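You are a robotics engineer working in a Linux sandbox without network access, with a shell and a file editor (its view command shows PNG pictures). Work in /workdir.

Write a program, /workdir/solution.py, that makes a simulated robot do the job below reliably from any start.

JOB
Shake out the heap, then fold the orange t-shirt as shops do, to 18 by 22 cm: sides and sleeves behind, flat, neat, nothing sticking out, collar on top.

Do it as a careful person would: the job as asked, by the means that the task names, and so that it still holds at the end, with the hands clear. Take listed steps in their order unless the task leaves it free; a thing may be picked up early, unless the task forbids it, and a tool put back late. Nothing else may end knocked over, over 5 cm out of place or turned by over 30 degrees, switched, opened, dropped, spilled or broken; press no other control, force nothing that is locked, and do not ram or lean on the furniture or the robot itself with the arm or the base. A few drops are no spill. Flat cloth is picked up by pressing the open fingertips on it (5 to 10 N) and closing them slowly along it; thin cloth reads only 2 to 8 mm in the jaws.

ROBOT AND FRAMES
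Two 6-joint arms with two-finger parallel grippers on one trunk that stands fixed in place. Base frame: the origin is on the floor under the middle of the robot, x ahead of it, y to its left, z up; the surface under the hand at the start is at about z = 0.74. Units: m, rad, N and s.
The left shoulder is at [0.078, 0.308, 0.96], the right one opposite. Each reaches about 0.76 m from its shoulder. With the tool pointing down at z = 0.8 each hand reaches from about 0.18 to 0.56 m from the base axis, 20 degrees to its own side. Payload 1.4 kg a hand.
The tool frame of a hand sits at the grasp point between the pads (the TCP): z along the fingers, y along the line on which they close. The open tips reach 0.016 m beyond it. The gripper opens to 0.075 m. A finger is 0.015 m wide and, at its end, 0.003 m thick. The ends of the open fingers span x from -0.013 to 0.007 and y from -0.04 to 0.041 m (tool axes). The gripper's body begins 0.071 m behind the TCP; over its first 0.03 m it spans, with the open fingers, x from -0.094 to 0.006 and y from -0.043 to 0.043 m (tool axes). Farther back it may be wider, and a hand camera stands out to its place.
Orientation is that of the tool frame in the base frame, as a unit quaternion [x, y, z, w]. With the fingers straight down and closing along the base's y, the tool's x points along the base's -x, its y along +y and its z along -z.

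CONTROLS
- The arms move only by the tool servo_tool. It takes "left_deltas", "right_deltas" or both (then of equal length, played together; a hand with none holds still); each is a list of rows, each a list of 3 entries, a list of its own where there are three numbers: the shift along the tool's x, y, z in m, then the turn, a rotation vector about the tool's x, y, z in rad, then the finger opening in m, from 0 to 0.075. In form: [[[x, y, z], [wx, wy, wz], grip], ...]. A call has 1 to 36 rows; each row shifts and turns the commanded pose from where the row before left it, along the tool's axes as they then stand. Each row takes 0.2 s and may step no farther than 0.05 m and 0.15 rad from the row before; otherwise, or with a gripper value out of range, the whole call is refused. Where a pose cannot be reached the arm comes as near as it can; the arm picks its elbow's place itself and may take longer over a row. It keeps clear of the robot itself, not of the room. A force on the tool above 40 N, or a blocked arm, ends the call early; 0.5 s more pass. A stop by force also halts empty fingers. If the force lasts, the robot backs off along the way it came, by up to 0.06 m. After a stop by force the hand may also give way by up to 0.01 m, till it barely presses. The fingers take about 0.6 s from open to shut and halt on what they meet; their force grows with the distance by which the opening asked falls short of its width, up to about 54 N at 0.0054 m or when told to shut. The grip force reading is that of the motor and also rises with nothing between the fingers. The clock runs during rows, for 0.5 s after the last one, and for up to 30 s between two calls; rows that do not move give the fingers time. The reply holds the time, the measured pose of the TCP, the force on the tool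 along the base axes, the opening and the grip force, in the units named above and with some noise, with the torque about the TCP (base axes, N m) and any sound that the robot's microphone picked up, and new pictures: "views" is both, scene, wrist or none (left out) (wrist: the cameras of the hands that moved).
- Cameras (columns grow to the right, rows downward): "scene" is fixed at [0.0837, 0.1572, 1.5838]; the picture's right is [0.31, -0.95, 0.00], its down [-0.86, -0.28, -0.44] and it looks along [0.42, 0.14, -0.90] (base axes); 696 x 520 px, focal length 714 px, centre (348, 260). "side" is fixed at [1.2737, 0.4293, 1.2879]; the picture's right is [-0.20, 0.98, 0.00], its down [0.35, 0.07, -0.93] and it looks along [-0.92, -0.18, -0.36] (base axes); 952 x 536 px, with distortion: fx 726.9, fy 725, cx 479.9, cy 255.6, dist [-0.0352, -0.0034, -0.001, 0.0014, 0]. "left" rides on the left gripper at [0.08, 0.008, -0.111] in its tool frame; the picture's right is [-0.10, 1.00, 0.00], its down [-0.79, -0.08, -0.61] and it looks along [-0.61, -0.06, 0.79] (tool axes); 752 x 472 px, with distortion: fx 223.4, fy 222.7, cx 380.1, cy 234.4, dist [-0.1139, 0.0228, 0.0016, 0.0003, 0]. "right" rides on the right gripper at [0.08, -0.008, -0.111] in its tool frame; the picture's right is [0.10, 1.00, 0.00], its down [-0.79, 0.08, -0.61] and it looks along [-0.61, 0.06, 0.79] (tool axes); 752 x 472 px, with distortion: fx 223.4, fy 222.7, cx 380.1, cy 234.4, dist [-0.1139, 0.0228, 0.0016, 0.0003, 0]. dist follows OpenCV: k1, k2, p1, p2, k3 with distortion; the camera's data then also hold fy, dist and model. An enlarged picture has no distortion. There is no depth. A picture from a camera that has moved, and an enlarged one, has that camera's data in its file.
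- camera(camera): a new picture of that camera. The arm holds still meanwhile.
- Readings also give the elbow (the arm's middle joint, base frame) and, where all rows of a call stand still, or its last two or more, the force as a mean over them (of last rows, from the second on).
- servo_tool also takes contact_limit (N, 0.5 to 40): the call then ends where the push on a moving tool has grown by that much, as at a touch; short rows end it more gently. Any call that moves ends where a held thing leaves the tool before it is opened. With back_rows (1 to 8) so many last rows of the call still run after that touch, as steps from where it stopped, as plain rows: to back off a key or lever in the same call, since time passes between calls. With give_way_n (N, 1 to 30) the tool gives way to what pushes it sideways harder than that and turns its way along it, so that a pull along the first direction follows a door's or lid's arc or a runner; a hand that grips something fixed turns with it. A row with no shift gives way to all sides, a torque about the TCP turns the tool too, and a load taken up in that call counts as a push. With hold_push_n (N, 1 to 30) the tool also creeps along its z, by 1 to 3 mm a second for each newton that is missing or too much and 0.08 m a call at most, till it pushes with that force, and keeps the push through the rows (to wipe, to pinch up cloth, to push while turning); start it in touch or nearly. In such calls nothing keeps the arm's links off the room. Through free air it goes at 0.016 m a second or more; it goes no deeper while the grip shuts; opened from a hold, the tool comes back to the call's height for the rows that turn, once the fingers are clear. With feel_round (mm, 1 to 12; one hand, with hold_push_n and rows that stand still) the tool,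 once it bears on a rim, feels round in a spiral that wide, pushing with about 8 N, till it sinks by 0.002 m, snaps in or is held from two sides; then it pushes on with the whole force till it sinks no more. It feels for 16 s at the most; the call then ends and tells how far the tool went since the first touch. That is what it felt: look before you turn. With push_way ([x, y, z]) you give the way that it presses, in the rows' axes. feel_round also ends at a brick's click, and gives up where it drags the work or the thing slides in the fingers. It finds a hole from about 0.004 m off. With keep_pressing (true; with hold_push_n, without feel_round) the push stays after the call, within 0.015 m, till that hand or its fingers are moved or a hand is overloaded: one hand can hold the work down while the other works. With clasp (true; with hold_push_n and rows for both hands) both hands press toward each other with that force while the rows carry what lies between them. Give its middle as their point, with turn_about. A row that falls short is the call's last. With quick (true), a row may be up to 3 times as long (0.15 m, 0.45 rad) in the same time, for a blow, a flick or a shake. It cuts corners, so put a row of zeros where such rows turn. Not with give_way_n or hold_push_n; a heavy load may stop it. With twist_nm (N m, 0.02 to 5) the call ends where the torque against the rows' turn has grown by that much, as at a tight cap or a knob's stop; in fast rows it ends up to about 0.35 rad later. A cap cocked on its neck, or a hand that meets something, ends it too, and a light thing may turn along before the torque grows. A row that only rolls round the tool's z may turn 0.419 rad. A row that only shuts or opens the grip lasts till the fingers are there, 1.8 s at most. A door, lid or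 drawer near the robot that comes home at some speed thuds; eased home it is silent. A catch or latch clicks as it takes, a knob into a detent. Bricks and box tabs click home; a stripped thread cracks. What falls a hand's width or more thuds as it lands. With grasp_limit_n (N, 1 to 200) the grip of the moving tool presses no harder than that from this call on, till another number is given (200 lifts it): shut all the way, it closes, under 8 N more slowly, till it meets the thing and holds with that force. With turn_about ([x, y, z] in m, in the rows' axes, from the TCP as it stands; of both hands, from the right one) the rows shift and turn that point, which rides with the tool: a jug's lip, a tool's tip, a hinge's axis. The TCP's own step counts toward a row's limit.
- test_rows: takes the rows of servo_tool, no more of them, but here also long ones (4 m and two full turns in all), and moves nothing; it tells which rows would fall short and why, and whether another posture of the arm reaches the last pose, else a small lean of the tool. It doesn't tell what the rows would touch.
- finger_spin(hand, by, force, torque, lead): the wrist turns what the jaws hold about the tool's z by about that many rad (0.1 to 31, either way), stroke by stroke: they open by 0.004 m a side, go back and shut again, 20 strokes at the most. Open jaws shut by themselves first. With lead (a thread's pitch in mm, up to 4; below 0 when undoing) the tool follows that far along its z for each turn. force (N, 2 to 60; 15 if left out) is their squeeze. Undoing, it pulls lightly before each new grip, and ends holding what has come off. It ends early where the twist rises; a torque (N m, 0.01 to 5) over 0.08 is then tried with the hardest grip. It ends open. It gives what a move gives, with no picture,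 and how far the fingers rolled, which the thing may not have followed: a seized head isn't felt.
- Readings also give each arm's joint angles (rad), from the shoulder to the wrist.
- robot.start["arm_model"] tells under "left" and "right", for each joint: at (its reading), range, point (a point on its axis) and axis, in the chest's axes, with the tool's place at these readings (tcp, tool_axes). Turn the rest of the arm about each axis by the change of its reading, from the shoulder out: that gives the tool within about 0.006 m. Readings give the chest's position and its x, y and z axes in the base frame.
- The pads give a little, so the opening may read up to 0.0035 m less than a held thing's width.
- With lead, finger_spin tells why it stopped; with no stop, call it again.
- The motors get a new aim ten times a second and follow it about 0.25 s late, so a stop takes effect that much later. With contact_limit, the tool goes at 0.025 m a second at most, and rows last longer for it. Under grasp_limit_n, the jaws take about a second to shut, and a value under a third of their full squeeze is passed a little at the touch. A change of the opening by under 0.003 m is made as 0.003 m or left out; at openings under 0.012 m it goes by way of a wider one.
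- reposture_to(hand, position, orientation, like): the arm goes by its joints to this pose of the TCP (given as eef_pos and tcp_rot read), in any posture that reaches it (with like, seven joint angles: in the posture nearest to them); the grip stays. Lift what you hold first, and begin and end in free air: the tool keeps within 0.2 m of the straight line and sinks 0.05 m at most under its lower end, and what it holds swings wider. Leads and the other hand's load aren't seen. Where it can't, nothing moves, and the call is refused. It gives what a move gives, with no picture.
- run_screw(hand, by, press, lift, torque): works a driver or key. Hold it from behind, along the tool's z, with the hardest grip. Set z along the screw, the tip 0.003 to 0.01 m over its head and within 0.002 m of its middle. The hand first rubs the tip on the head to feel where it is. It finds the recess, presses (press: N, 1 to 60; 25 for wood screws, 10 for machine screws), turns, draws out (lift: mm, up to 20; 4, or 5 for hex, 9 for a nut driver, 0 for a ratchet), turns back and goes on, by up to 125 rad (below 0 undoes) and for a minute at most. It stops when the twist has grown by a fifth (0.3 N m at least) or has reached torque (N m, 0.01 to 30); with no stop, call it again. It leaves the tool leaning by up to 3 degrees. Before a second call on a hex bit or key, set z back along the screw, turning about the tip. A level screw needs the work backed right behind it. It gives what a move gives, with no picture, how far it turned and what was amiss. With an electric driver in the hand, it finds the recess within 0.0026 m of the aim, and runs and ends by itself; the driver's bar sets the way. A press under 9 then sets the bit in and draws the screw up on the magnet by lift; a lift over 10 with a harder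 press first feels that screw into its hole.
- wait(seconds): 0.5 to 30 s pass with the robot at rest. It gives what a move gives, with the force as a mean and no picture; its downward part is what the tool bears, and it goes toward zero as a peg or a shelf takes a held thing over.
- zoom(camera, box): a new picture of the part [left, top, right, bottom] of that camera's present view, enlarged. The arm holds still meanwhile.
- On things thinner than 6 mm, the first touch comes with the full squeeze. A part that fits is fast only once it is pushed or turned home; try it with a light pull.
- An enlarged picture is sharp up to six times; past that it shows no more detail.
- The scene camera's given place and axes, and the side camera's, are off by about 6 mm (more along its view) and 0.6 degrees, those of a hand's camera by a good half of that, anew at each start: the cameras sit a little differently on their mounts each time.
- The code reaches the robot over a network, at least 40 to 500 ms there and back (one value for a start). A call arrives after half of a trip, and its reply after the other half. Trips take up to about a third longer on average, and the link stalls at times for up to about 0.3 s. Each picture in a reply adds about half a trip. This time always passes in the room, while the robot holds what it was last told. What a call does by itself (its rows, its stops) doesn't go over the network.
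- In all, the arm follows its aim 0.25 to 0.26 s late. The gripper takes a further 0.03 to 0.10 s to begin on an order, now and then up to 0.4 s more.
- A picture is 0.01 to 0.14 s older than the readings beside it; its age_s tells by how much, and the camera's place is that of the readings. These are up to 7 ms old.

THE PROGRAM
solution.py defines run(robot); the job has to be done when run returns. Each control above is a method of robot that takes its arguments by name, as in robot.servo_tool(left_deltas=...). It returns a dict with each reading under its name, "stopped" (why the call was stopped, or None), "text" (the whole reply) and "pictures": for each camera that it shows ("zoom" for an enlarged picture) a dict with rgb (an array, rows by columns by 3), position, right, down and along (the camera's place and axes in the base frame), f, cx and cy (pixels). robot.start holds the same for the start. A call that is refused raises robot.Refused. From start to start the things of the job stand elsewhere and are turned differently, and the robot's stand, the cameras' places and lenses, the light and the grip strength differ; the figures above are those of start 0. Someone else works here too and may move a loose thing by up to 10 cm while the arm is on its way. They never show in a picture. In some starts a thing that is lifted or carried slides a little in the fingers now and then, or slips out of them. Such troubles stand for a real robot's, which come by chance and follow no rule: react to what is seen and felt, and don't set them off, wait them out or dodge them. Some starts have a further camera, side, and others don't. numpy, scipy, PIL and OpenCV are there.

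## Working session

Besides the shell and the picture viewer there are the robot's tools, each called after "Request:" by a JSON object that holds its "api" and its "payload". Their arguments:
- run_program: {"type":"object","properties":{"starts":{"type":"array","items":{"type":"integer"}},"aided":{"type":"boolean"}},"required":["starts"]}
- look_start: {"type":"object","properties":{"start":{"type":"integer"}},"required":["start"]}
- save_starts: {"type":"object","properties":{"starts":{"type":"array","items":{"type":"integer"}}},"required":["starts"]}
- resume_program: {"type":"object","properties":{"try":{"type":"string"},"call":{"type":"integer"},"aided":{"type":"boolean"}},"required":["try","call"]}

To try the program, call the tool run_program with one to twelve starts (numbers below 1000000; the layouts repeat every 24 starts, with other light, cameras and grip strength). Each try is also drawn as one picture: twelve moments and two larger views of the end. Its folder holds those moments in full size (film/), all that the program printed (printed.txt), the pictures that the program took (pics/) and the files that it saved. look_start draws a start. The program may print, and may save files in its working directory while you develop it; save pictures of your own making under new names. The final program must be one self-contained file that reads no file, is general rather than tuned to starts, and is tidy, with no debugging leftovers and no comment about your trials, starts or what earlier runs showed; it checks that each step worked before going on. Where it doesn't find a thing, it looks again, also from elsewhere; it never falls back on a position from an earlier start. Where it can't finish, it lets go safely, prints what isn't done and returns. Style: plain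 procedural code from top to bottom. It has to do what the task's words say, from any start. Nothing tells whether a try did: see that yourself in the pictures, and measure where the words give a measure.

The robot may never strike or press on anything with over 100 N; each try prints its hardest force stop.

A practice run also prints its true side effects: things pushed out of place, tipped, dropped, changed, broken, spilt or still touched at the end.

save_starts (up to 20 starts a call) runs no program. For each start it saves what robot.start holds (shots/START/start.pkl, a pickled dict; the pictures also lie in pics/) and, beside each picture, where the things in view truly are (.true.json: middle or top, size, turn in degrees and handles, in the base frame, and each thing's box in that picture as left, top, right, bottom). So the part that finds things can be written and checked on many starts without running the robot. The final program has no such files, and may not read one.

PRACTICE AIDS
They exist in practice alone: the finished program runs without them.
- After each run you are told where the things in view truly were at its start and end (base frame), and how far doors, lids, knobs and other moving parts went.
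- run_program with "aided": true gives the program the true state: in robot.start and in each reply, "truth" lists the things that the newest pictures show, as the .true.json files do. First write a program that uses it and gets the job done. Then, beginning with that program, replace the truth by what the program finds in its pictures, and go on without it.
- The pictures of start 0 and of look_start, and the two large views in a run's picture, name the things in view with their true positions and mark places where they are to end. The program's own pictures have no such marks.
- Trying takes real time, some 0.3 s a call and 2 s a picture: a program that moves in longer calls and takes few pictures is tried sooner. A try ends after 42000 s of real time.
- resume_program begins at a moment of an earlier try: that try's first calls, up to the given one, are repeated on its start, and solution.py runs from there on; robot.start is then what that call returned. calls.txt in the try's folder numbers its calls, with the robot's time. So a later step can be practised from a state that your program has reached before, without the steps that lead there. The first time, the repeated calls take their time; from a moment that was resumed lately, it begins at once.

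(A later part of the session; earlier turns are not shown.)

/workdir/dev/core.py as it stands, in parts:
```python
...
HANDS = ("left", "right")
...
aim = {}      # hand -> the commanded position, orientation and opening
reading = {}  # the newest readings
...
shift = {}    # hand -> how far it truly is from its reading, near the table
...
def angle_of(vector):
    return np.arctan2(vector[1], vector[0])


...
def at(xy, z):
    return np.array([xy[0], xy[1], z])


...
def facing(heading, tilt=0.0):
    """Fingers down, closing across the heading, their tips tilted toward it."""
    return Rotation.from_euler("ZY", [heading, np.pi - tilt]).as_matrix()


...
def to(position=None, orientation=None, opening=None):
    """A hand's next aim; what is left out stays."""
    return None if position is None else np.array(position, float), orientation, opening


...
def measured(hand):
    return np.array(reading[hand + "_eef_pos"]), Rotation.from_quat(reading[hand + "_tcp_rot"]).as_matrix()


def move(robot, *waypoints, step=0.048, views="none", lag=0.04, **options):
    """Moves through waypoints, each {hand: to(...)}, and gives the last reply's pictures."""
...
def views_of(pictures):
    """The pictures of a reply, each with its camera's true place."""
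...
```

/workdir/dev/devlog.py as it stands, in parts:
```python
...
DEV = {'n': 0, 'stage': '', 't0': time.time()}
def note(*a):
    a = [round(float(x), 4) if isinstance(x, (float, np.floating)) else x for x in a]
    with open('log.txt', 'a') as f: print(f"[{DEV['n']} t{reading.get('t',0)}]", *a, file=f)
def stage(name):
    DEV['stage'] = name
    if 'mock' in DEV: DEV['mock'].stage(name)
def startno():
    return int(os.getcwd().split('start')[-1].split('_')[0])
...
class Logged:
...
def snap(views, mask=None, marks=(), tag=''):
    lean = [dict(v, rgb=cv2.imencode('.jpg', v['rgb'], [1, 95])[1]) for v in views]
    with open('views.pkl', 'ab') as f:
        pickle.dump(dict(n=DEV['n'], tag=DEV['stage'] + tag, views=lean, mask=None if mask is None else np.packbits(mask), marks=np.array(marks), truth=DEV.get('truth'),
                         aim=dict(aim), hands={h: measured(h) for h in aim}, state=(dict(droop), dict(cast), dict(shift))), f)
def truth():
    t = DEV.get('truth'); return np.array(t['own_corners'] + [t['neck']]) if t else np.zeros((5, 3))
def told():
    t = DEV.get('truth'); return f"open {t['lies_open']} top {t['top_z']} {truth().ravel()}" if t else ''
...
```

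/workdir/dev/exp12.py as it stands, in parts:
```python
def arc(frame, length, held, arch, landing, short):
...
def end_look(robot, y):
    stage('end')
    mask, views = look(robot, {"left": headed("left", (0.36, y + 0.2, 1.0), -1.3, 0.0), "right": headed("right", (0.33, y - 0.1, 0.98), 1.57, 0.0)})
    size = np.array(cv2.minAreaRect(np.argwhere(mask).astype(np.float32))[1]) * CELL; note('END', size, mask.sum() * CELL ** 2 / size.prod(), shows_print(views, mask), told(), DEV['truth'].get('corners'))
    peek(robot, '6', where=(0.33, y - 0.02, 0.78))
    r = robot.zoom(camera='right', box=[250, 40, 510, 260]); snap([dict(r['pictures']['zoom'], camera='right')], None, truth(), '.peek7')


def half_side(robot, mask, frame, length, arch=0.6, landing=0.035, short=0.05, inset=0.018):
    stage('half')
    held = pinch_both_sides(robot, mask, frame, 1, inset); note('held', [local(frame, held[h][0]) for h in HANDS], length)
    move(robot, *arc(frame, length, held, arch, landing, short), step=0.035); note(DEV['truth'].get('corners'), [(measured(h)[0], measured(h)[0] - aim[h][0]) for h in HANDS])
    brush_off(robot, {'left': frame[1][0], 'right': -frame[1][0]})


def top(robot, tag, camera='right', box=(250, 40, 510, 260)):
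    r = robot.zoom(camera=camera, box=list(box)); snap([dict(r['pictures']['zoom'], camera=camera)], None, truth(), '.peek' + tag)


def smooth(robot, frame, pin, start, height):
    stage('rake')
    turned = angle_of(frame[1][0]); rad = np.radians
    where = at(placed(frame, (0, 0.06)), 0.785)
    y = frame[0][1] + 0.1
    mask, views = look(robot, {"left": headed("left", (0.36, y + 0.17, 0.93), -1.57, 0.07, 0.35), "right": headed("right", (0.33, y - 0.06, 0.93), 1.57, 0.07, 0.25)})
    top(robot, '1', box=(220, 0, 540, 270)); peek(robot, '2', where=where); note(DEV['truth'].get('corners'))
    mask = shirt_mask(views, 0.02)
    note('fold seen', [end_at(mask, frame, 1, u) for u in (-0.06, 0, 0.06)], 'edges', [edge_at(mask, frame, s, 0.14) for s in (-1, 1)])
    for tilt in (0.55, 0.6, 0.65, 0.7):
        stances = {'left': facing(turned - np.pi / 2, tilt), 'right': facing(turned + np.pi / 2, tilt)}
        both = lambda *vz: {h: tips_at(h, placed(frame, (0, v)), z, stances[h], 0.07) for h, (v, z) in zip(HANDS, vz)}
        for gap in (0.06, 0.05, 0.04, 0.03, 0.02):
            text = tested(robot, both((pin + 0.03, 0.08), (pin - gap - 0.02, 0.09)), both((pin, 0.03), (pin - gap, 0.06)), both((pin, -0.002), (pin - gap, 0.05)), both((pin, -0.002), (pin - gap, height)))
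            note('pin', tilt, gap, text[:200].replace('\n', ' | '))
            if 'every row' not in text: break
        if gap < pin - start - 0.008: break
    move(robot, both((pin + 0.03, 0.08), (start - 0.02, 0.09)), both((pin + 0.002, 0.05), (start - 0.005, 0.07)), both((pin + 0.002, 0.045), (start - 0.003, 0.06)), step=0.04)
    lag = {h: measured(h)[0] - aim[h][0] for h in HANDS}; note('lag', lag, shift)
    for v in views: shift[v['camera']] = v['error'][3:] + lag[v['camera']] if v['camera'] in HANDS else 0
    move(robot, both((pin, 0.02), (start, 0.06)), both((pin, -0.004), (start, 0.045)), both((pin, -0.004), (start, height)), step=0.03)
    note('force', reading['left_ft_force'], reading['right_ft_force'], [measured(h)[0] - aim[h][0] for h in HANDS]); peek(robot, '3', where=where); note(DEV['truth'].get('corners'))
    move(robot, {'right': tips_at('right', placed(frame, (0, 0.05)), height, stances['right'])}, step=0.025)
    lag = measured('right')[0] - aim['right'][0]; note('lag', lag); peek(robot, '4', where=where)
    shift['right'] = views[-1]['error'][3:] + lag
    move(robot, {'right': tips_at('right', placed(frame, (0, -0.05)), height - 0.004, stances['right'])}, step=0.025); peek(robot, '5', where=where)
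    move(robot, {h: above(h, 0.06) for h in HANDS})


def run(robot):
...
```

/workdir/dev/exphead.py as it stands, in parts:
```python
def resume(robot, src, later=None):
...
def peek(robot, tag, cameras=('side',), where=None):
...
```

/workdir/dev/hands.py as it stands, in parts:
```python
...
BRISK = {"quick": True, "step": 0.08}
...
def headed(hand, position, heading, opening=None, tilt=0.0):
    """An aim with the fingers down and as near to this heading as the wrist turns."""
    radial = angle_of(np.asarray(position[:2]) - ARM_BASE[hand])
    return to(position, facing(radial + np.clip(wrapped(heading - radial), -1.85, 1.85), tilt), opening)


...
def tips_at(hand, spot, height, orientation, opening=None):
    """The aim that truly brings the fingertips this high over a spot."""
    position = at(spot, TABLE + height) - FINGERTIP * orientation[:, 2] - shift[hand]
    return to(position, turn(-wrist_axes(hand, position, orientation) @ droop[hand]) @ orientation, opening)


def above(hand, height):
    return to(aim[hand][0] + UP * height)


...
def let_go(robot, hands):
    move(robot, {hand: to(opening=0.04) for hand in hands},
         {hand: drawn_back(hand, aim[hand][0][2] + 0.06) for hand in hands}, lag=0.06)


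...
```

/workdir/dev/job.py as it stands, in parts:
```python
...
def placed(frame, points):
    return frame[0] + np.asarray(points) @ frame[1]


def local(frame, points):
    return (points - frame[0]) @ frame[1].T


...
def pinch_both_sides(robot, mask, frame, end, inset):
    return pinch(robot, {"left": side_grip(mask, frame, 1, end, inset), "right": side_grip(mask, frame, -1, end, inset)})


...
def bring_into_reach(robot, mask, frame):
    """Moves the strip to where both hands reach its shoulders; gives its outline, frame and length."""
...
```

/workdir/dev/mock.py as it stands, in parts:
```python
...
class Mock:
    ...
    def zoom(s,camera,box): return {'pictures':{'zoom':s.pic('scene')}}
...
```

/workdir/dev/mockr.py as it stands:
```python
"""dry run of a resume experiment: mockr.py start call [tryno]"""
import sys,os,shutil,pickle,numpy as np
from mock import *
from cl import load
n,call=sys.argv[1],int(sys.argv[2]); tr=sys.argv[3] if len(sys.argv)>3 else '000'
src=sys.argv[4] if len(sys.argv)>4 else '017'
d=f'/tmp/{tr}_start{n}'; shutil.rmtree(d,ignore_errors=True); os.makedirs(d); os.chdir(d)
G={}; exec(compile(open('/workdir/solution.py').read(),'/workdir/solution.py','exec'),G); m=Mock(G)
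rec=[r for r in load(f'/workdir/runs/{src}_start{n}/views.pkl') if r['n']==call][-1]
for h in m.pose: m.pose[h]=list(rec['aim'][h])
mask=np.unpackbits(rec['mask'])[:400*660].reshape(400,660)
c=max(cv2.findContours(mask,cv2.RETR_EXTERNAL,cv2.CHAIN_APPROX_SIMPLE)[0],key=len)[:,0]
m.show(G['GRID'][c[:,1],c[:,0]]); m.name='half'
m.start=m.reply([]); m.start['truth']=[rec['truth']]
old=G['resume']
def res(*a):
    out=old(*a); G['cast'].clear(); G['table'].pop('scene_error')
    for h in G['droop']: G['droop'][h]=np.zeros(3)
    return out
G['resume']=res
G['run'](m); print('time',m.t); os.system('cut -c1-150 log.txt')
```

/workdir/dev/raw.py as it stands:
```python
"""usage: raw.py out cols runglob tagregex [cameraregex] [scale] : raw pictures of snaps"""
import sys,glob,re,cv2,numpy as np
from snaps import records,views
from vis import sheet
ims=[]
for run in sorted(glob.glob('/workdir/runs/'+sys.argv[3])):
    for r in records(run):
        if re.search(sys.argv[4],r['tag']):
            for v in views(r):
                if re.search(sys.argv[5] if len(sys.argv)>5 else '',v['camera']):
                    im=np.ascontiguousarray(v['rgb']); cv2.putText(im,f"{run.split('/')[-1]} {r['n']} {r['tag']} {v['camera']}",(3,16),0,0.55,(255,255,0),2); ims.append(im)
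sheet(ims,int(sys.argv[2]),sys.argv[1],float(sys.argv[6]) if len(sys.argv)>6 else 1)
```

Request:
{"api": "resume_program", "payload": {"try": "023_start96", "call": 70, "aided": true}}

```text
start 96: the program ran to its end; ended at 180 s after 23 calls; force stops 0; side effects: none; picture: runs/025_start96/film.png
truly, at the start (base frame, m): orange t-shirt middle [0.417, 0.351, 0.772], its own corners (two of the hem, then the upper outer ends) [[0.496, 0.355, 0.741], [0.424, 0.346, 0.741], [0.368, 0.449, 0.741], [0.472, 0.274, 0.741]], the middle of its top edge [0.333, 0.373, 0.745], 20% lying open; red mailer left inner wall middle [0.34, -0.158, 0.741], turned to 0.0 degrees (shut 90.0, open 0.0); red mailer left wall top middle [0.34, -0.193, 0.741], turned to 0.0 degrees (shut 90.0, open 0.0); red mailer left outer wall middle [0.34, -0.229, 0.741], turned to -0.0 degrees (shut 90.0, open 0.0); red mailer left front ear middle [0.255, -0.241, 0.741], turned to -0.0 degrees (shut 90.0, open 0.0); red mailer left back ear middle [0.425, -0.241, 0.741], turned to 0.0 degrees (shut 90.0, open 0.0); red mailer left lid wing middle [0.511, -0.249, 0.741], turned to 0.0 degrees (shut 90.0, open 0.0); enamel basin middle [0.654, 0.015, 0.78], turned -88.0 degrees
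truly, at the end (base frame, m): orange t-shirt middle [0.338, -0.043, 0.756], its own corners (two of the hem, then the upper outer ends) [[0.384, -0.131, 0.747], [0.317, -0.113, 0.753], [0.411, -0.084, 0.758], [0.317, -0.072, 0.751]], the middle of its top edge [0.329, -0.082, 0.779], 25% lying open; red mailer left inner wall middle [0.34, -0.158, 0.741], turned to 0.0 degrees (shut 90.0, open 0.0); red mailer left wall top middle [0.34, -0.193, 0.741], turned to 0.0 degrees (shut 90.0, open 0.0); red mailer left outer wall middle [0.34, -0.229, 0.741], turned to -0.0 degrees (shut 90.0, open 0.0); red mailer left front ear middle [0.255, -0.241, 0.741], turned to -0.0 degrees (shut 90.0, open 0.0); red mailer left back ear middle [0.425, -0.241, 0.741], turned to 0.0 degrees (shut 90.0, open 0.0); red mailer left lid wing middle [0.511, -0.249, 0.741], turned to 0.0 degrees (shut 90.0, open 0.0); red mailer middle [0.34, -0.35, 0.741], turned -90.0 degrees; red mailer front wall middle [0.254, -0.35, 0.741], turned to -0.0 degrees (shut 90.0, open 0.0); red mailer back wall middle [0.427, -0.35, 0.741], turned to -0.0 degrees (shut 90.0, open 0.0); red mailer lid middle [0.511, -0.35, 0.741], turned to 0.0 degrees (shut 90.0, open 0.0); enamel basin middle [0.654, 0.015, 0.78], turned -88.0 degrees; red mailer right outer wall middle [0.34, -0.471, 0.741], turned to -0.0 degrees (shut 90.0, open 0.0); red mailer right back ear middle [0.425, -0.459, 0.741], turned to -0.0 degrees (shut 90.0, open 0.0); red mailer tuck flap middle [0.593, -0.35, 0.741], turned to 0.0 degrees (shut 90.0, open 0.0)
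truly, parts that move: red mailer left inner wall turns from 90 (shut) to 0 (open) degrees: 0 at the start, 0 to 0 on the way, 0 at the end; red mailer left wall top turns from 90 (shut) to 0 (open) degrees: 0 at the start, 0 to 0 on the way, 0 at the end; red mailer left outer wall turns from 90 (shut) to 0 (open) degrees: -0 at the start, -0 to -0 on the way, -0 at the end; red mailer left front ear turns from 90 (shut) to 0 (open) degrees: -0 at the start, -0 to -0 on the way, -0 at the end; red mailer left back ear turns from 90 (shut) to 0 (open) degrees: 0 at the start, 0 to 0 on the way, 0 at the end; red mailer left lid wing turns from 90 (shut) to 0 (open) degrees: 0 at the start, 0 to 0 on the way, 0 at the end; red mailer front wall turns from 90 (shut) to 0 (open) degrees: -0 at the start, -0 to -0 on the way, -0 at the end; red mailer back wall turns from 90 (shut) to 0 (open) degrees: -0 at the start, -0 to -0 on the way, -0 at the end
```

```bash
cd /workdir/dev; cat ../runs/025_start96/log.txt; python raw.py a.png 3 '025_*' 'peek' '' 0.7
```

```text
[0 t155.9] resumed 5 drag.look
[0 t155.9]   profile [-0.01  0.41] [-0.082 -0.088 -0.089 -0.089 -0.089 -0.088 -0.086  0.082  0.09   0.093  0.091  0.089  0.088  0.086]
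[0 t155.9] strip [ 0.33  -0.123] 90 0.4081
[1 t158.4]   pinch left [0.412 0.254] moved [-0.03 -0.  ] agreed 26.0 shift [ 3.408 -0.743  0.66 ]
[1 t158.4]   pinch right [0.242 0.268] moved [1.972 0.014] agreed 6.0 shift [-0.592  0.556  0.   ]
[2 t161.8]   closed left bite 0.028 0.009 head -90 tilt 0.52 off 0 lag [-1.421 -1.795 17.948] 13.4 w 0.0034 53.9
[2 t161.8]   closed right bite 0.028 0.009 head 90 tilt 0.52 off 0 lag [ 7.852 18.554 32.015] 5.7 w 0.0031 45.1
[2 t161.8] held [array([0.056, 0.377]), array([-0.056,  0.392])] 0.4081
[3 t165.9] [[0.411, -0.113, 0.742], [0.413, 0.066, 0.762], [0.233, 0.063, 0.758], [0.232, -0.106, 0.746]] [(array([ 0.397, -0.023,  0.792]), array([-0.003,  0.   ,  0.004])), (array([ 0.261, -0.051,  0.794]), array([0.004, 0.006, 0.005]))]
[5 t169.1] rake look [0, 66, 59] area 0.037 open 0.25 top 0.806 [ 0.383 -0.118  0.746  0.308 -0.104  0.759  0.409 -0.062  0.768  0.314 -0.059  0.752  0.345 -0.004  0.773]
[7 t169.1]   peek 2 [0.363 0.146 0.928] [ 0.325 -0.085  0.929] 0.0698 0.0704 open 0.25 top 0.806 [ 0.383 -0.118  0.746  0.308 -0.104  0.759  0.409 -0.062  0.768  0.314 -0.059  0.752  0.345 -0.004  0.773]
[7 t169.1] [[0.411, -0.113, 0.742], [0.412, 0.068, 0.76], [0.233, 0.064, 0.757], [0.231, -0.106, 0.744]]
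[7 t169.1] fold seen [np.float64(0.18983004382309357), np.float64(0.19545032598326154), np.float64(0.19694385589886482)] edges [np.float64(-0.08745100860825715), np.float64(0.0965836524409095)]
[8 t169.1] pin 0.55 0.06 every row is in reach
[9 t169.1] pin 0.55 0.05 every row is in reach
[10 t169.1] pin 0.55 0.04 every row is in reach
[11 t169.1] pin 0.55 0.03 every row is in reach
[12 t169.1] pin 0.55 0.02 left hand would fall short: row 3 (row 3: the arm would meet the other arm; short by 0.023 m and 0.0 rad; another posture of the arm reaches the last pose) | right hand would fall short: row 2, 4 (row 2
[13 t172.1] lag {'left': array([-0.003,  0.01 , -0.005]), 'right': array([-0.001, -0.005,  0.003])} {'left': array([ 0.003, -0.001,  0.001]), 'right': array([-0.001,  0.001,  0.   ])}
[14 t172.1] SHORT right hand out of reach, approached as far as the arm can: row 3 (row 3: the arm would meet the other arm; short by 0.013 m and 0.0 rad)
[14 t173.2] force [-4.4, 10.9, 15.3] [-1.5, -10.9, 11.8] [array([-0.006,  0.016,  0.011]), array([-0.005, -0.013,  0.028])]
[15 t173.2]   peek 3 [0.322 0.049 0.764] [ 0.325 -0.026  0.799] 0.0698 0.0704 open 0.25 top 0.807 [ 0.383 -0.118  0.746  0.308 -0.105  0.759  0.409 -0.06   0.768  0.314 -0.06   0.751  0.343 -0.005  0.771]
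[15 t173.2] [[0.411, -0.113, 0.742], [0.408, 0.064, 0.764], [0.243, 0.064, 0.761], [0.231, -0.106, 0.744]]
[16 t174.6] lag [-0.002  0.002  0.012]
[17 t174.6]   peek 4 [0.326 0.036 0.766] [ 0.329 -0.076  0.784] 0.0698 0.0704 open 0.24 top 0.807 [ 0.385 -0.13   0.747  0.316 -0.113  0.76   0.412 -0.079  0.762  0.317 -0.072  0.749  0.345 -0.041  0.765]
[19 t176.3]   peek 5 [0.326 0.036 0.766] [ 0.327 -0.185  0.767] 0.0698 0.0704 open 0.25 top 0.81 [ 0.384 -0.131  0.747  0.317 -0.113  0.753  0.41  -0.084  0.759  0.317 -0.072  0.751  0.329 -0.081  0.778]
[21 t179.4] end look [0, 62, 79] area 0.037 open 0.25 top 0.81 [ 0.384 -0.131  0.747  0.317 -0.113  0.753  0.411 -0.084  0.758  0.317 -0.072  0.751  0.329 -0.082  0.779]
[21 t179.4]   print [np.int64(540), np.int64(538), np.int64(224)]
[21 t179.4] END [0.208 0.206] 0.8629 True open 0.25 top 0.81 [ 0.384 -0.131  0.747  0.317 -0.113  0.753  0.411 -0.084  0.758  0.317 -0.072  0.751  0.329 -0.082  0.779] [[0.413, -0.126, 0.742], [0.411, 0.054, 0.766], [0.243, 0.051, 0.76], [0.271, -0.151, 0.777]]
[22 t179.4]   peek 6 [0.361 0.177 1.002] [ 0.329 -0.127  0.992] 0.0223 0.0232 open 0.25 top 0.81 [ 0.384 -0.131  0.747  0.317 -0.113  0.753  0.411 -0.084  0.758  0.317 -0.072  0.751  0.329 -0.082  0.779]
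```

View /workdir/view/a.png

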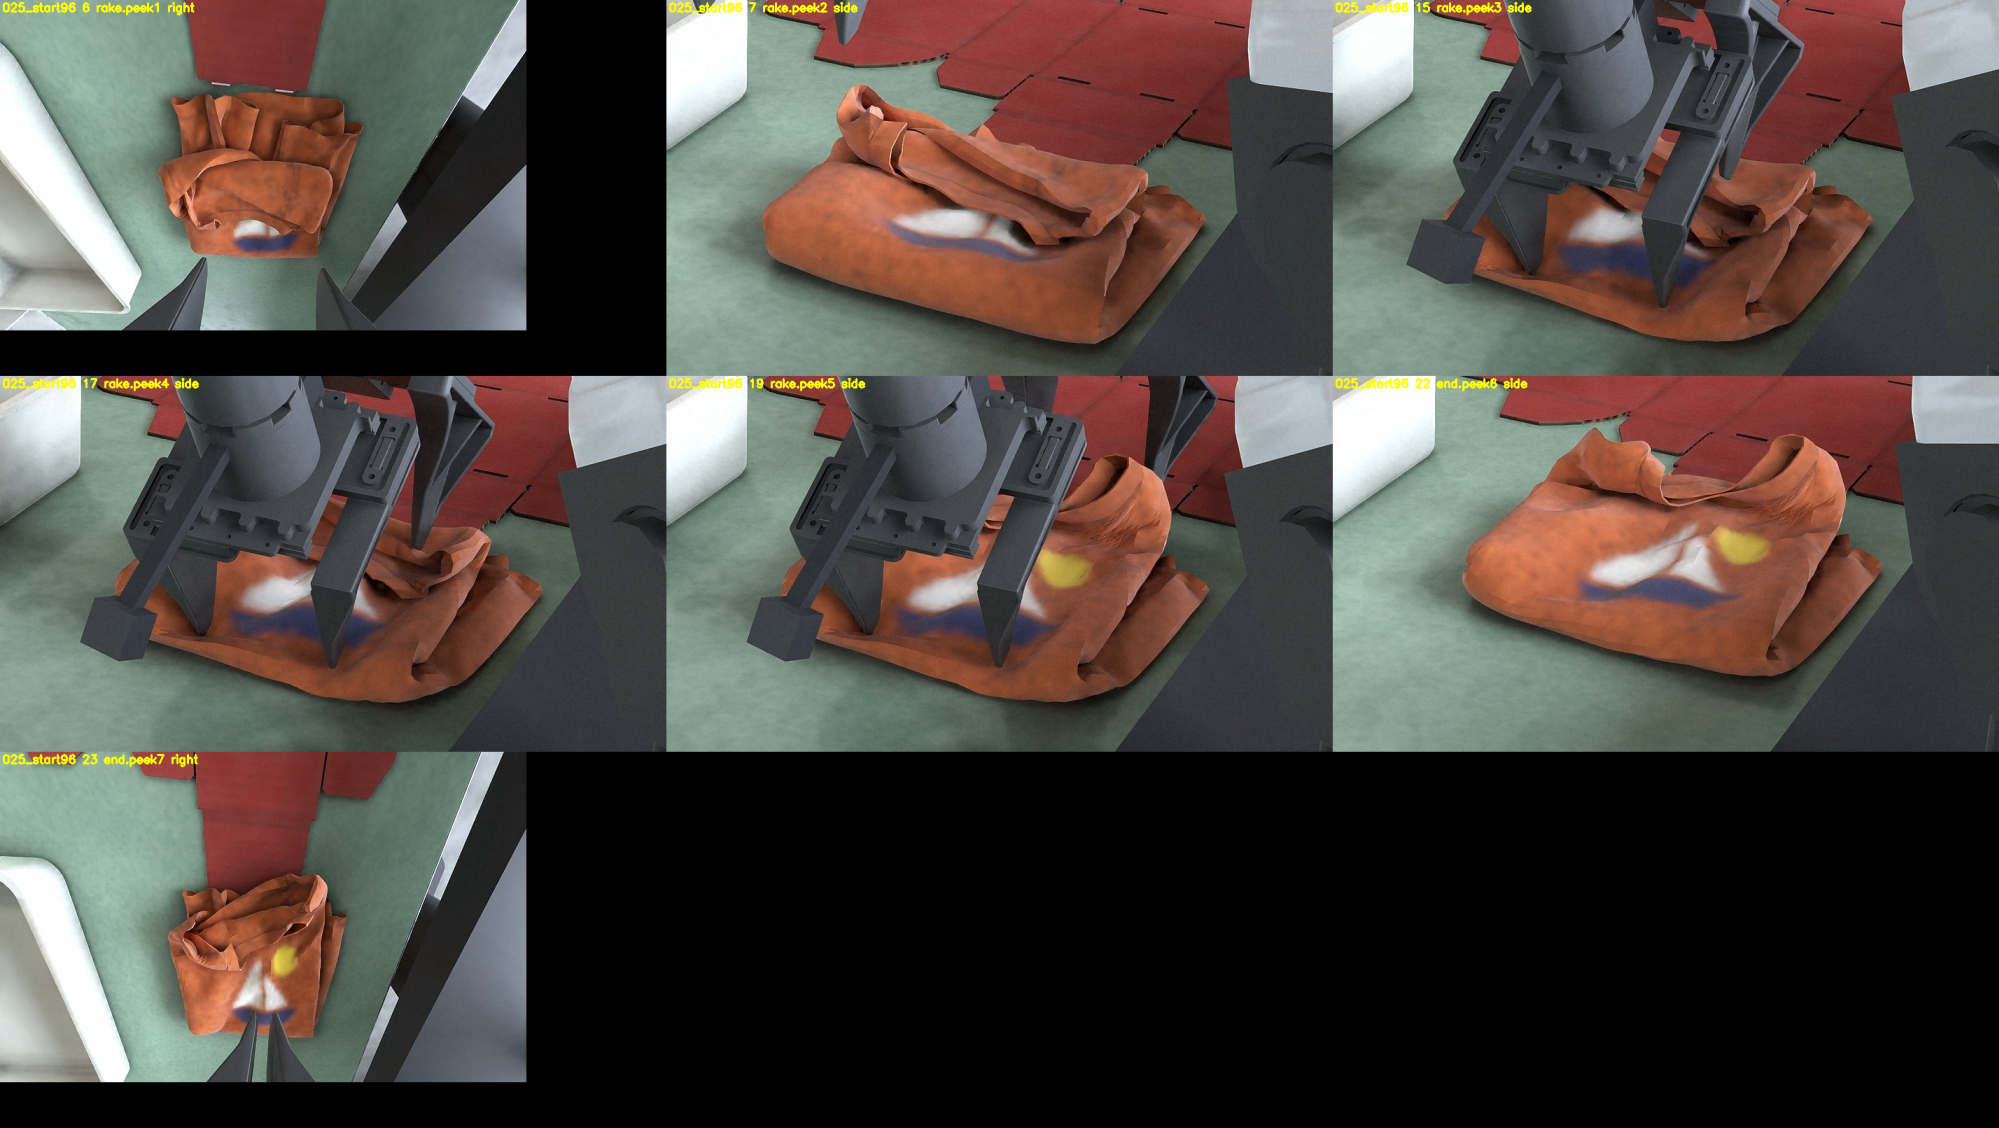

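```bash
cd /workdir/dev; python - <<'E'
s=open('exp12.py').read()
a=s.index('def half_side'); 
new='''def half_side(robot, mask, frame, length, arch=0.6, landing=0.035, short=0.05, inset=0.018):
    stage('half')
    held = pinch_both_sides(robot, mask, frame, 1, inset); note('held', [local(frame, held[h][0]) for h in HANDS], length)
    move(robot, *arc(frame, length, held, arch, landing, short), step=0.035); note(DEV['truth'].get('corners'), [(measured(h)[0], measured(h)[0] - aim[h][0]) for h in HANDS])
    let_go(robot, HANDS)


def top(robot, tag, camera='right', box=(250, 40, 510, 260)):
    r = robot.zoom(camera=camera, box=list(box)); snap([dict(r['pictures']['zoom'], camera=camera)], None, truth(), '.peek' + tag)


def stroke(robot, frame, path, tilt, opening=0.07, peeks=''):
    stance = facing(angle_of(frame[1][1]), tilt)
    where = at(placed(frame, (0, 0.06)), 0.785)
    way = lambda u, v, z: {'right': tips_at('right', placed(frame, (u, v)), z, stance, opening)}
    u, v, z = path[0]
    shift['right'] = np.zeros(3)
    view = views_of(move(robot, way(u, v + 0.02, 0.09), way(u, v + 0.008, 0.06), way(u, v + 0.006, 0.055), views='wrist'))[0]
    for k, point in enumerate(path):
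        lag = measured('right')[0] - aim['right'][0]; note('lag', lag, view['error'][3:], view['agreed'], measured('right')[0], reading['right_ft_force'], told(), DEV['truth'].get('corners'))
        if k == 0: shift['right'] = view['error'][3:] + lag * (1, 0.5, 0.5)
        move(robot, way(*point), step=0.022)
        if k < len(peeks) and peeks[k] != ' ': peek(robot, peeks[k], where=where)
    move(robot, {'right': above('right', 0.06)})


def run(robot):
    global LANE
    LANE = 0.325
    robot = Logged(robot); n = startno()
    mask, frame = resume(robot, f'017_start{n}', '023_start96' if n == 96 else None)
    mask, frame, length = bring_into_reach(robot, mask, frame)
    short = 0.06
    half_side(robot, mask, frame, length, short=short)
    stage('rake'); y = frame[0][1] + 0.1
    move(robot, {'left': to(aim['left'][0] + (0.01, 0.16, 0.03))}, {"left": headed("left", (0.36, y + 0.26, 0.95), -1.57, 0.07, 0.2)}, **BRISK)
    stroke(robot, frame, [(0, short + 0.083, 0.018), (0, short + 0.04, 0.017), (0, short - 0.01, 0.024), (0, -0.045, 0.02)], 0.4, peeks='123')
    end_look(robot, y)
    stage('smooth')
    fold = DEV['truth'].get('corners', [[0, 0.05]] * 4); fold = (fold[1][1] + fold[2][1]) / 2 - frame[0][1]
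    stance = facing(angle_of(-frame[1][1]), 0.55)
    move(robot, *({'left': tips_at('left', placed(frame, (0, fold - 0.028)), z, stance, 0.07), 'right': headed('right', (0.33, y - 0.12, 0.9), 1.57, 0.07, 0.5)} for z in (0.09, 0.03, 0.0)))
    for side in (1, -1):
        stroke(robot, frame, [(0.02 * side, 0.04, 0.016), (0.045 * side, -0.07, 0.012)], 0.55, 0.05, peeks=' 4')
    move(robot, {'left': above('left', 0.06)})
    end_look(robot, y)
'''
open('exp13.py','w').write(s[:a]+new)
E
cat core.py hands.py job.py devlog.py exphead.py exp13.py > ../solution.py; python mockr.py 96 70 2>&1 | tail -8
```

```text
[24 t31.2] lag [0. 0. 0.] [0. 0. 0.] 0.0 [ 0.31  -0.086  0.809] [0, 0, 0] open 0.9 top 0.75 [0. 0. 0. 0. 0. 0. 0. 0. 0. 0. 0. 0. 0. 0. 0.] None
[25 t32.3] lag [0. 0. 0.] [0. 0. 0.] 0.0 [ 0.31  -0.092  0.77 ] [0, 0, 0] open 0.9 top 0.75 [0. 0. 0. 0. 0. 0. 0. 0. 0. 0. 0. 0. 0. 0. 0.] None
[27 t34.2]   peek 4 [0.329 0.03  0.754] [ 0.286 -0.202  0.766] 0.07 0.05 open 0.9 top 0.75 [0. 0. 0. 0. 0. 0. 0. 0. 0. 0. 0. 0. 0. 0. 0.]
[30 t38.3] end look [0, 0, 0] area 0.0715 open 0.9 top 0.75 [0. 0. 0. 0. 0. 0. 0. 0. 0. 0. 0. 0. 0. 0. 0.]
[30 t38.3]   print [np.int64(0), np.int64(0), np.int64(0)]
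[30 t38.3] END [0.428 0.182] 0.9179 False open 0.9 top 0.75 [0. 0. 0. 0. 0. 0. 0. 0. 0. 0. 0. 0. 0. 0. 0.] None
[31 t38.3]   peek 6 [0.36  0.177 1.   ] [ 0.33  -0.123  0.98 ] 0.004 0.004 open 0.9 top 0.75 [0. 0. 0. 0. 0. 0. 0. 0. 0. 0. 0. 0. 0. 0. 0.]
time 38.3
```

Request:
{"api": "resume_program", "payload": {"try": "023_start96", "call": 70, "aided": true}}

```text
start 96: the program crashed; ended at 180 s after 18 calls; force stops 0; side effects: none; picture: runs/026_start96/film.png
truly, at the start (base frame, m): orange t-shirt middle [0.417, 0.351, 0.772], its own corners (two of the hem, then the upper outer ends) [[0.496, 0.355, 0.741], [0.424, 0.346, 0.741], [0.368, 0.449, 0.741], [0.472, 0.274, 0.741]], the middle of its top edge [0.333, 0.373, 0.745], 20% lying open; red mailer left inner wall middle [0.34, -0.158, 0.741], turned to 0.0 degrees (shut 90.0, open 0.0); red mailer left wall top middle [0.34, -0.193, 0.741], turned to 0.0 degrees (shut 90.0, open 0.0); red mailer left outer wall middle [0.34, -0.229, 0.741], turned to -0.0 degrees (shut 90.0, open 0.0); red mailer left front ear middle [0.255, -0.241, 0.741], turned to -0.0 degrees (shut 90.0, open 0.0); red mailer left back ear middle [0.425, -0.241, 0.741], turned to 0.0 degrees (shut 90.0, open 0.0); red mailer left lid wing middle [0.511, -0.249, 0.741], turned to 0.0 degrees (shut 90.0, open 0.0); enamel basin middle [0.654, 0.015, 0.78], turned -88.0 degrees
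truly, at the end (base frame, m): orange t-shirt middle [0.336, -0.184, 0.759], its own corners (two of the hem, then the upper outer ends) [[0.37, -0.281, 0.75], [0.299, -0.26, 0.765], [0.401, -0.239, 0.766], [0.31, -0.213, 0.753]], the middle of its top edge [0.331, -0.186, 0.777], 22% lying open; red mailer left inner wall middle [0.34, -0.158, 0.741], turned to 0.0 degrees (shut 90.0, open 0.0); red mailer left wall top middle [0.34, -0.193, 0.741], turned to 0.0 degrees (shut 90.0, open 0.0); red mailer left outer wall middle [0.34, -0.229, 0.741], turned to -0.0 degrees (shut 90.0, open 0.0); red mailer left front ear middle [0.255, -0.241, 0.741], turned to -0.0 degrees (shut 90.0, open 0.0); red mailer left back ear middle [0.425, -0.241, 0.741], turned to -0.0 degrees (shut 90.0, open 0.0); red mailer left lid wing middle [0.511, -0.249, 0.741], turned to 0.0 degrees (shut 90.0, open 0.0); red mailer middle [0.34, -0.35, 0.742], turned -90.0 degrees; red mailer front wall middle [0.254, -0.35, 0.742], turned to -0.0 degrees (shut 90.0, open 0.0); red mailer back wall middle [0.427, -0.35, 0.741], turned to -0.0 degrees (shut 90.0, open 0.0); enamel basin middle [0.654, 0.015, 0.78], turned -88.0 degrees; red mailer lid middle [0.511, -0.35, 0.741], turned to 0.0 degrees (shut 90.0, open 0.0); red mailer right outer wall middle [0.34, -0.471, 0.741], turned to -0.0 degrees (shut 90.0, open 0.0); red mailer right back ear middle [0.425, -0.459, 0.741], turned to -0.0 degrees (shut 90.0, open 0.0); red mailer tuck flap middle [0.593, -0.35, 0.741], turned to 0.0 degrees (shut 90.0, open 0.0); red mailer right lid wing middle [0.511, -0.451, 0.741], turned to 0.0 degrees (shut 90.0, open 0.0)
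truly, parts that move: red mailer left inner wall turns from 90 (shut) to 0 (open) degrees: 0 at the start, 0 to 0 on the way, 0 at the end; red mailer left wall top turns from 90 (shut) to 0 (open) degrees: 0 at the start, 0 to 0 on the way, 0 at the end; red mailer left outer wall turns from 90 (shut) to 0 (open) degrees: -0 at the start, -0 to -0 on the way, -0 at the end; red mailer left front ear turns from 90 (shut) to 0 (open) degrees: -0 at the start, -0 to -0 on the way, -0 at the end; red mailer left back ear turns from 90 (shut) to 0 (open) degrees: 0 at the start, 0 to 0 on the way, -0 at the end; red mailer left lid wing turns from 90 (shut) to 0 (open) degrees: 0 at the start, 0 to 0 on the way, 0 at the end; red mailer front wall turns from 90 (shut) to 0 (open) degrees: -0 at the start, -0 to -0 on the way, -0 at the end; red mailer back wall turns from 90 (shut) to 0 (open) degrees: -0 at the start, -0 to -0 on the way, -0 at the end
Traceback (most recent call last):
  File "solution.py", line 1279, in run
    move(robot, *({'left': tips_at('left', placed(frame, (0, fold - 0.028)), z, stance, 0.07), 'right': headed('right', (0.33, y - 0.12, 0.9), 1.57, 0.07, 0.5)} for z in (0.09, 0.03, 0.0)))
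    ~~~~^^^^^^^^^^^^^^^^^^^^^^^^^^^^^^^^^^^^^^^^^^^^^^^^^^^^^^^^^^^^^^^^^^^^^^^^^^^^^^^^^^^^^^^^^^^^^^^^^^^^^^^^^^^^^^^^^^^^^^^^^^^^^^^^^^^^^^^^^^^^^^^^^^^^^^^^^^^^^^^^^^^^^^^^^^^^^^^^^^^^^
  File "solution.py", line 161, in move
    raise Setback(reply["stopped"] or "a hand fell short of its aim")
<run_path>.Setback: a hand fell short of its aim
```

```bash
cd /workdir/dev; cat ../runs/026_start96/log.txt | cut -c1-330; python raw.py a.png 3 '026_*' 'peek' '' 0.7
```

```text
[0 t155.9] resumed 5 drag.look
[0 t155.9]   profile [-0.01  0.41] [-0.082 -0.088 -0.089 -0.089 -0.089 -0.088 -0.086  0.082  0.09   0.093  0.091  0.089  0.088  0.086]
[0 t155.9] strip [ 0.33  -0.123] 90 0.4081
[1 t158.4]   pinch left [0.412 0.254] moved [-0.03 -0.  ] agreed 23.0 shift [ 3.894 -0.743  0.279]
[1 t158.4]   pinch right [0.242 0.268] moved [3.972 0.028] agreed 6.0 shift [0.258 0.206 0.   ]
[2 t161.5]   closed left bite 0.028 0.009 head -90 tilt 0.52 off 0 lag [-1.535 -2.395 17.467] 14.3 w 0.0034 53.9
[2 t161.5]   closed right bite 0.028 0.009 head 90 tilt 0.52 off 0 lag [ 7.902 19.69  31.851] 6.4 w 0.0034 45.1
[2 t161.5] held [array([0.056, 0.377]), array([-0.054,  0.392])] 0.4081
[3 t165.5] [[0.412, -0.116, 0.742], [0.424, 0.058, 0.763], [0.236, 0.06, 0.769], [0.233, -0.109, 0.746]] [(array([ 0.395, -0.022,  0.791]), array([-0.005,  0.001,  0.003])), (array([ 0.264, -0.049,  0.794]), array([0.005, 0.007, 0.006]))]
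[6 t170.4] lag [-0.     0.003  0.003] [-0.001  0.001 -0.002] 26.0 [0.329 0.023 0.813] [-0.1, 0.6, 0.7] open 0.25 top 0.801 [ 0.382 -0.12   0.746  0.309 -0.107  0.759  0.407 -0.06   0.769  0.314 -0.056  0.75   0.329 -0.019  0.775] [[0.412, -0.116, 0.742], [0.423, 0.06, 0.764], [0.236, 0.06, 0.768], [0.233, -0.109, 0.746]]
[8 t171.5]   peek 1 [0.36  0.238 0.947] [0.33  0.014 0.776] 0.0698 0.0694 open 0.25 top 0.802 [ 0.382 -0.12   0.745  0.309 -0.107  0.759  0.407 -0.06   0.77   0.314 -0.056  0.75   0.329 -0.019  0.773]
[8 t171.5] lag [-0.     0.003  0.003] [-0.001  0.001 -0.002] 26.0 [0.33  0.014 0.776] [0.4, 1.0, 1.2] open 0.25 top 0.802 [ 0.382 -0.12   0.745  0.309 -0.107  0.759  0.407 -0.06   0.77   0.314 -0.056  0.75   0.329 -0.019  0.773] [[0.412, -0.116, 0.742], [0.421, 0.059, 0.766], [0.237, 0.06, 0.769], [0.233, -0.109, 0.746]]
[10 t172.7]   peek 2 [0.36  0.238 0.947] [ 0.331 -0.028  0.773] 0.0698 0.0694 open 0.24 top 0.8 [ 0.379 -0.149  0.761  0.304 -0.128  0.763  0.404 -0.096  0.767  0.311 -0.08   0.75   0.33  -0.048  0.774]
[10 t172.7] lag [0.001 0.004 0.001] [-0.001  0.001 -0.002] 26.0 [ 0.331 -0.028  0.773] [2.1, 2.7, -0.9] open 0.24 top 0.8 [ 0.379 -0.149  0.761  0.304 -0.128  0.763  0.404 -0.096  0.767  0.311 -0.08   0.75   0.33  -0.048  0.774] [[0.424, 0.021, 0.759], [0.247, 0.038, 0.765], [0.225, -0.124, 0.744], [0.405, -0.144, 0.748]]
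[12 t174.0]   peek 3 [0.36  0.238 0.947] [ 0.331 -0.078  0.777] 0.0698 0.0694 open 0.23 top 0.802 [ 0.375 -0.195  0.759  0.3   -0.172  0.765  0.402 -0.145  0.767  0.31  -0.124  0.752  0.329 -0.095  0.774]
[12 t174.0] lag [-0.     0.004 -0.002] [-0.001  0.001 -0.002] 26.0 [ 0.331 -0.078  0.777] [3.0, 2.9, -0.8] open 0.23 top 0.802 [ 0.375 -0.195  0.759  0.3   -0.172  0.765  0.402 -0.145  0.767  0.31  -0.124  0.752  0.329 -0.095  0.774] [[0.426, -0.027, 0.76], [0.247, -0.007, 0.759], [0.225, -0.165, 0.742], [0.401, -0.19, 0.747]]
[15 t178.2] end look [0, 85, 91] area 0.0337 open 0.22 top 0.804 [ 0.37  -0.281  0.75   0.299 -0.26   0.765  0.401 -0.239  0.766  0.31  -0.213  0.753  0.331 -0.186  0.777]
[15 t178.2]   print [np.int64(0), np.int64(303), np.int64(0)]
[15 t178.2] END [0.218 0.178] 0.8676 True open 0.22 top 0.804 [ 0.37  -0.281  0.75   0.299 -0.26   0.765  0.401 -0.239  0.766  0.31  -0.213  0.753  0.331 -0.186  0.777] [[0.432, -0.119, 0.758], [0.252, -0.089, 0.756], [0.23, -0.238, 0.75], [0.406, -0.267, 0.753]]
[16 t178.2]   peek 6 [0.359 0.179 1.   ] [ 0.333 -0.122  0.98 ] 0.0232 0.022 open 0.22 top 0.804 [ 0.37  -0.281  0.75   0.299 -0.26   0.765  0.401 -0.239  0.766  0.31  -0.213  0.753  0.331 -0.186  0.777]
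[18 t178.2] SHORT 
```

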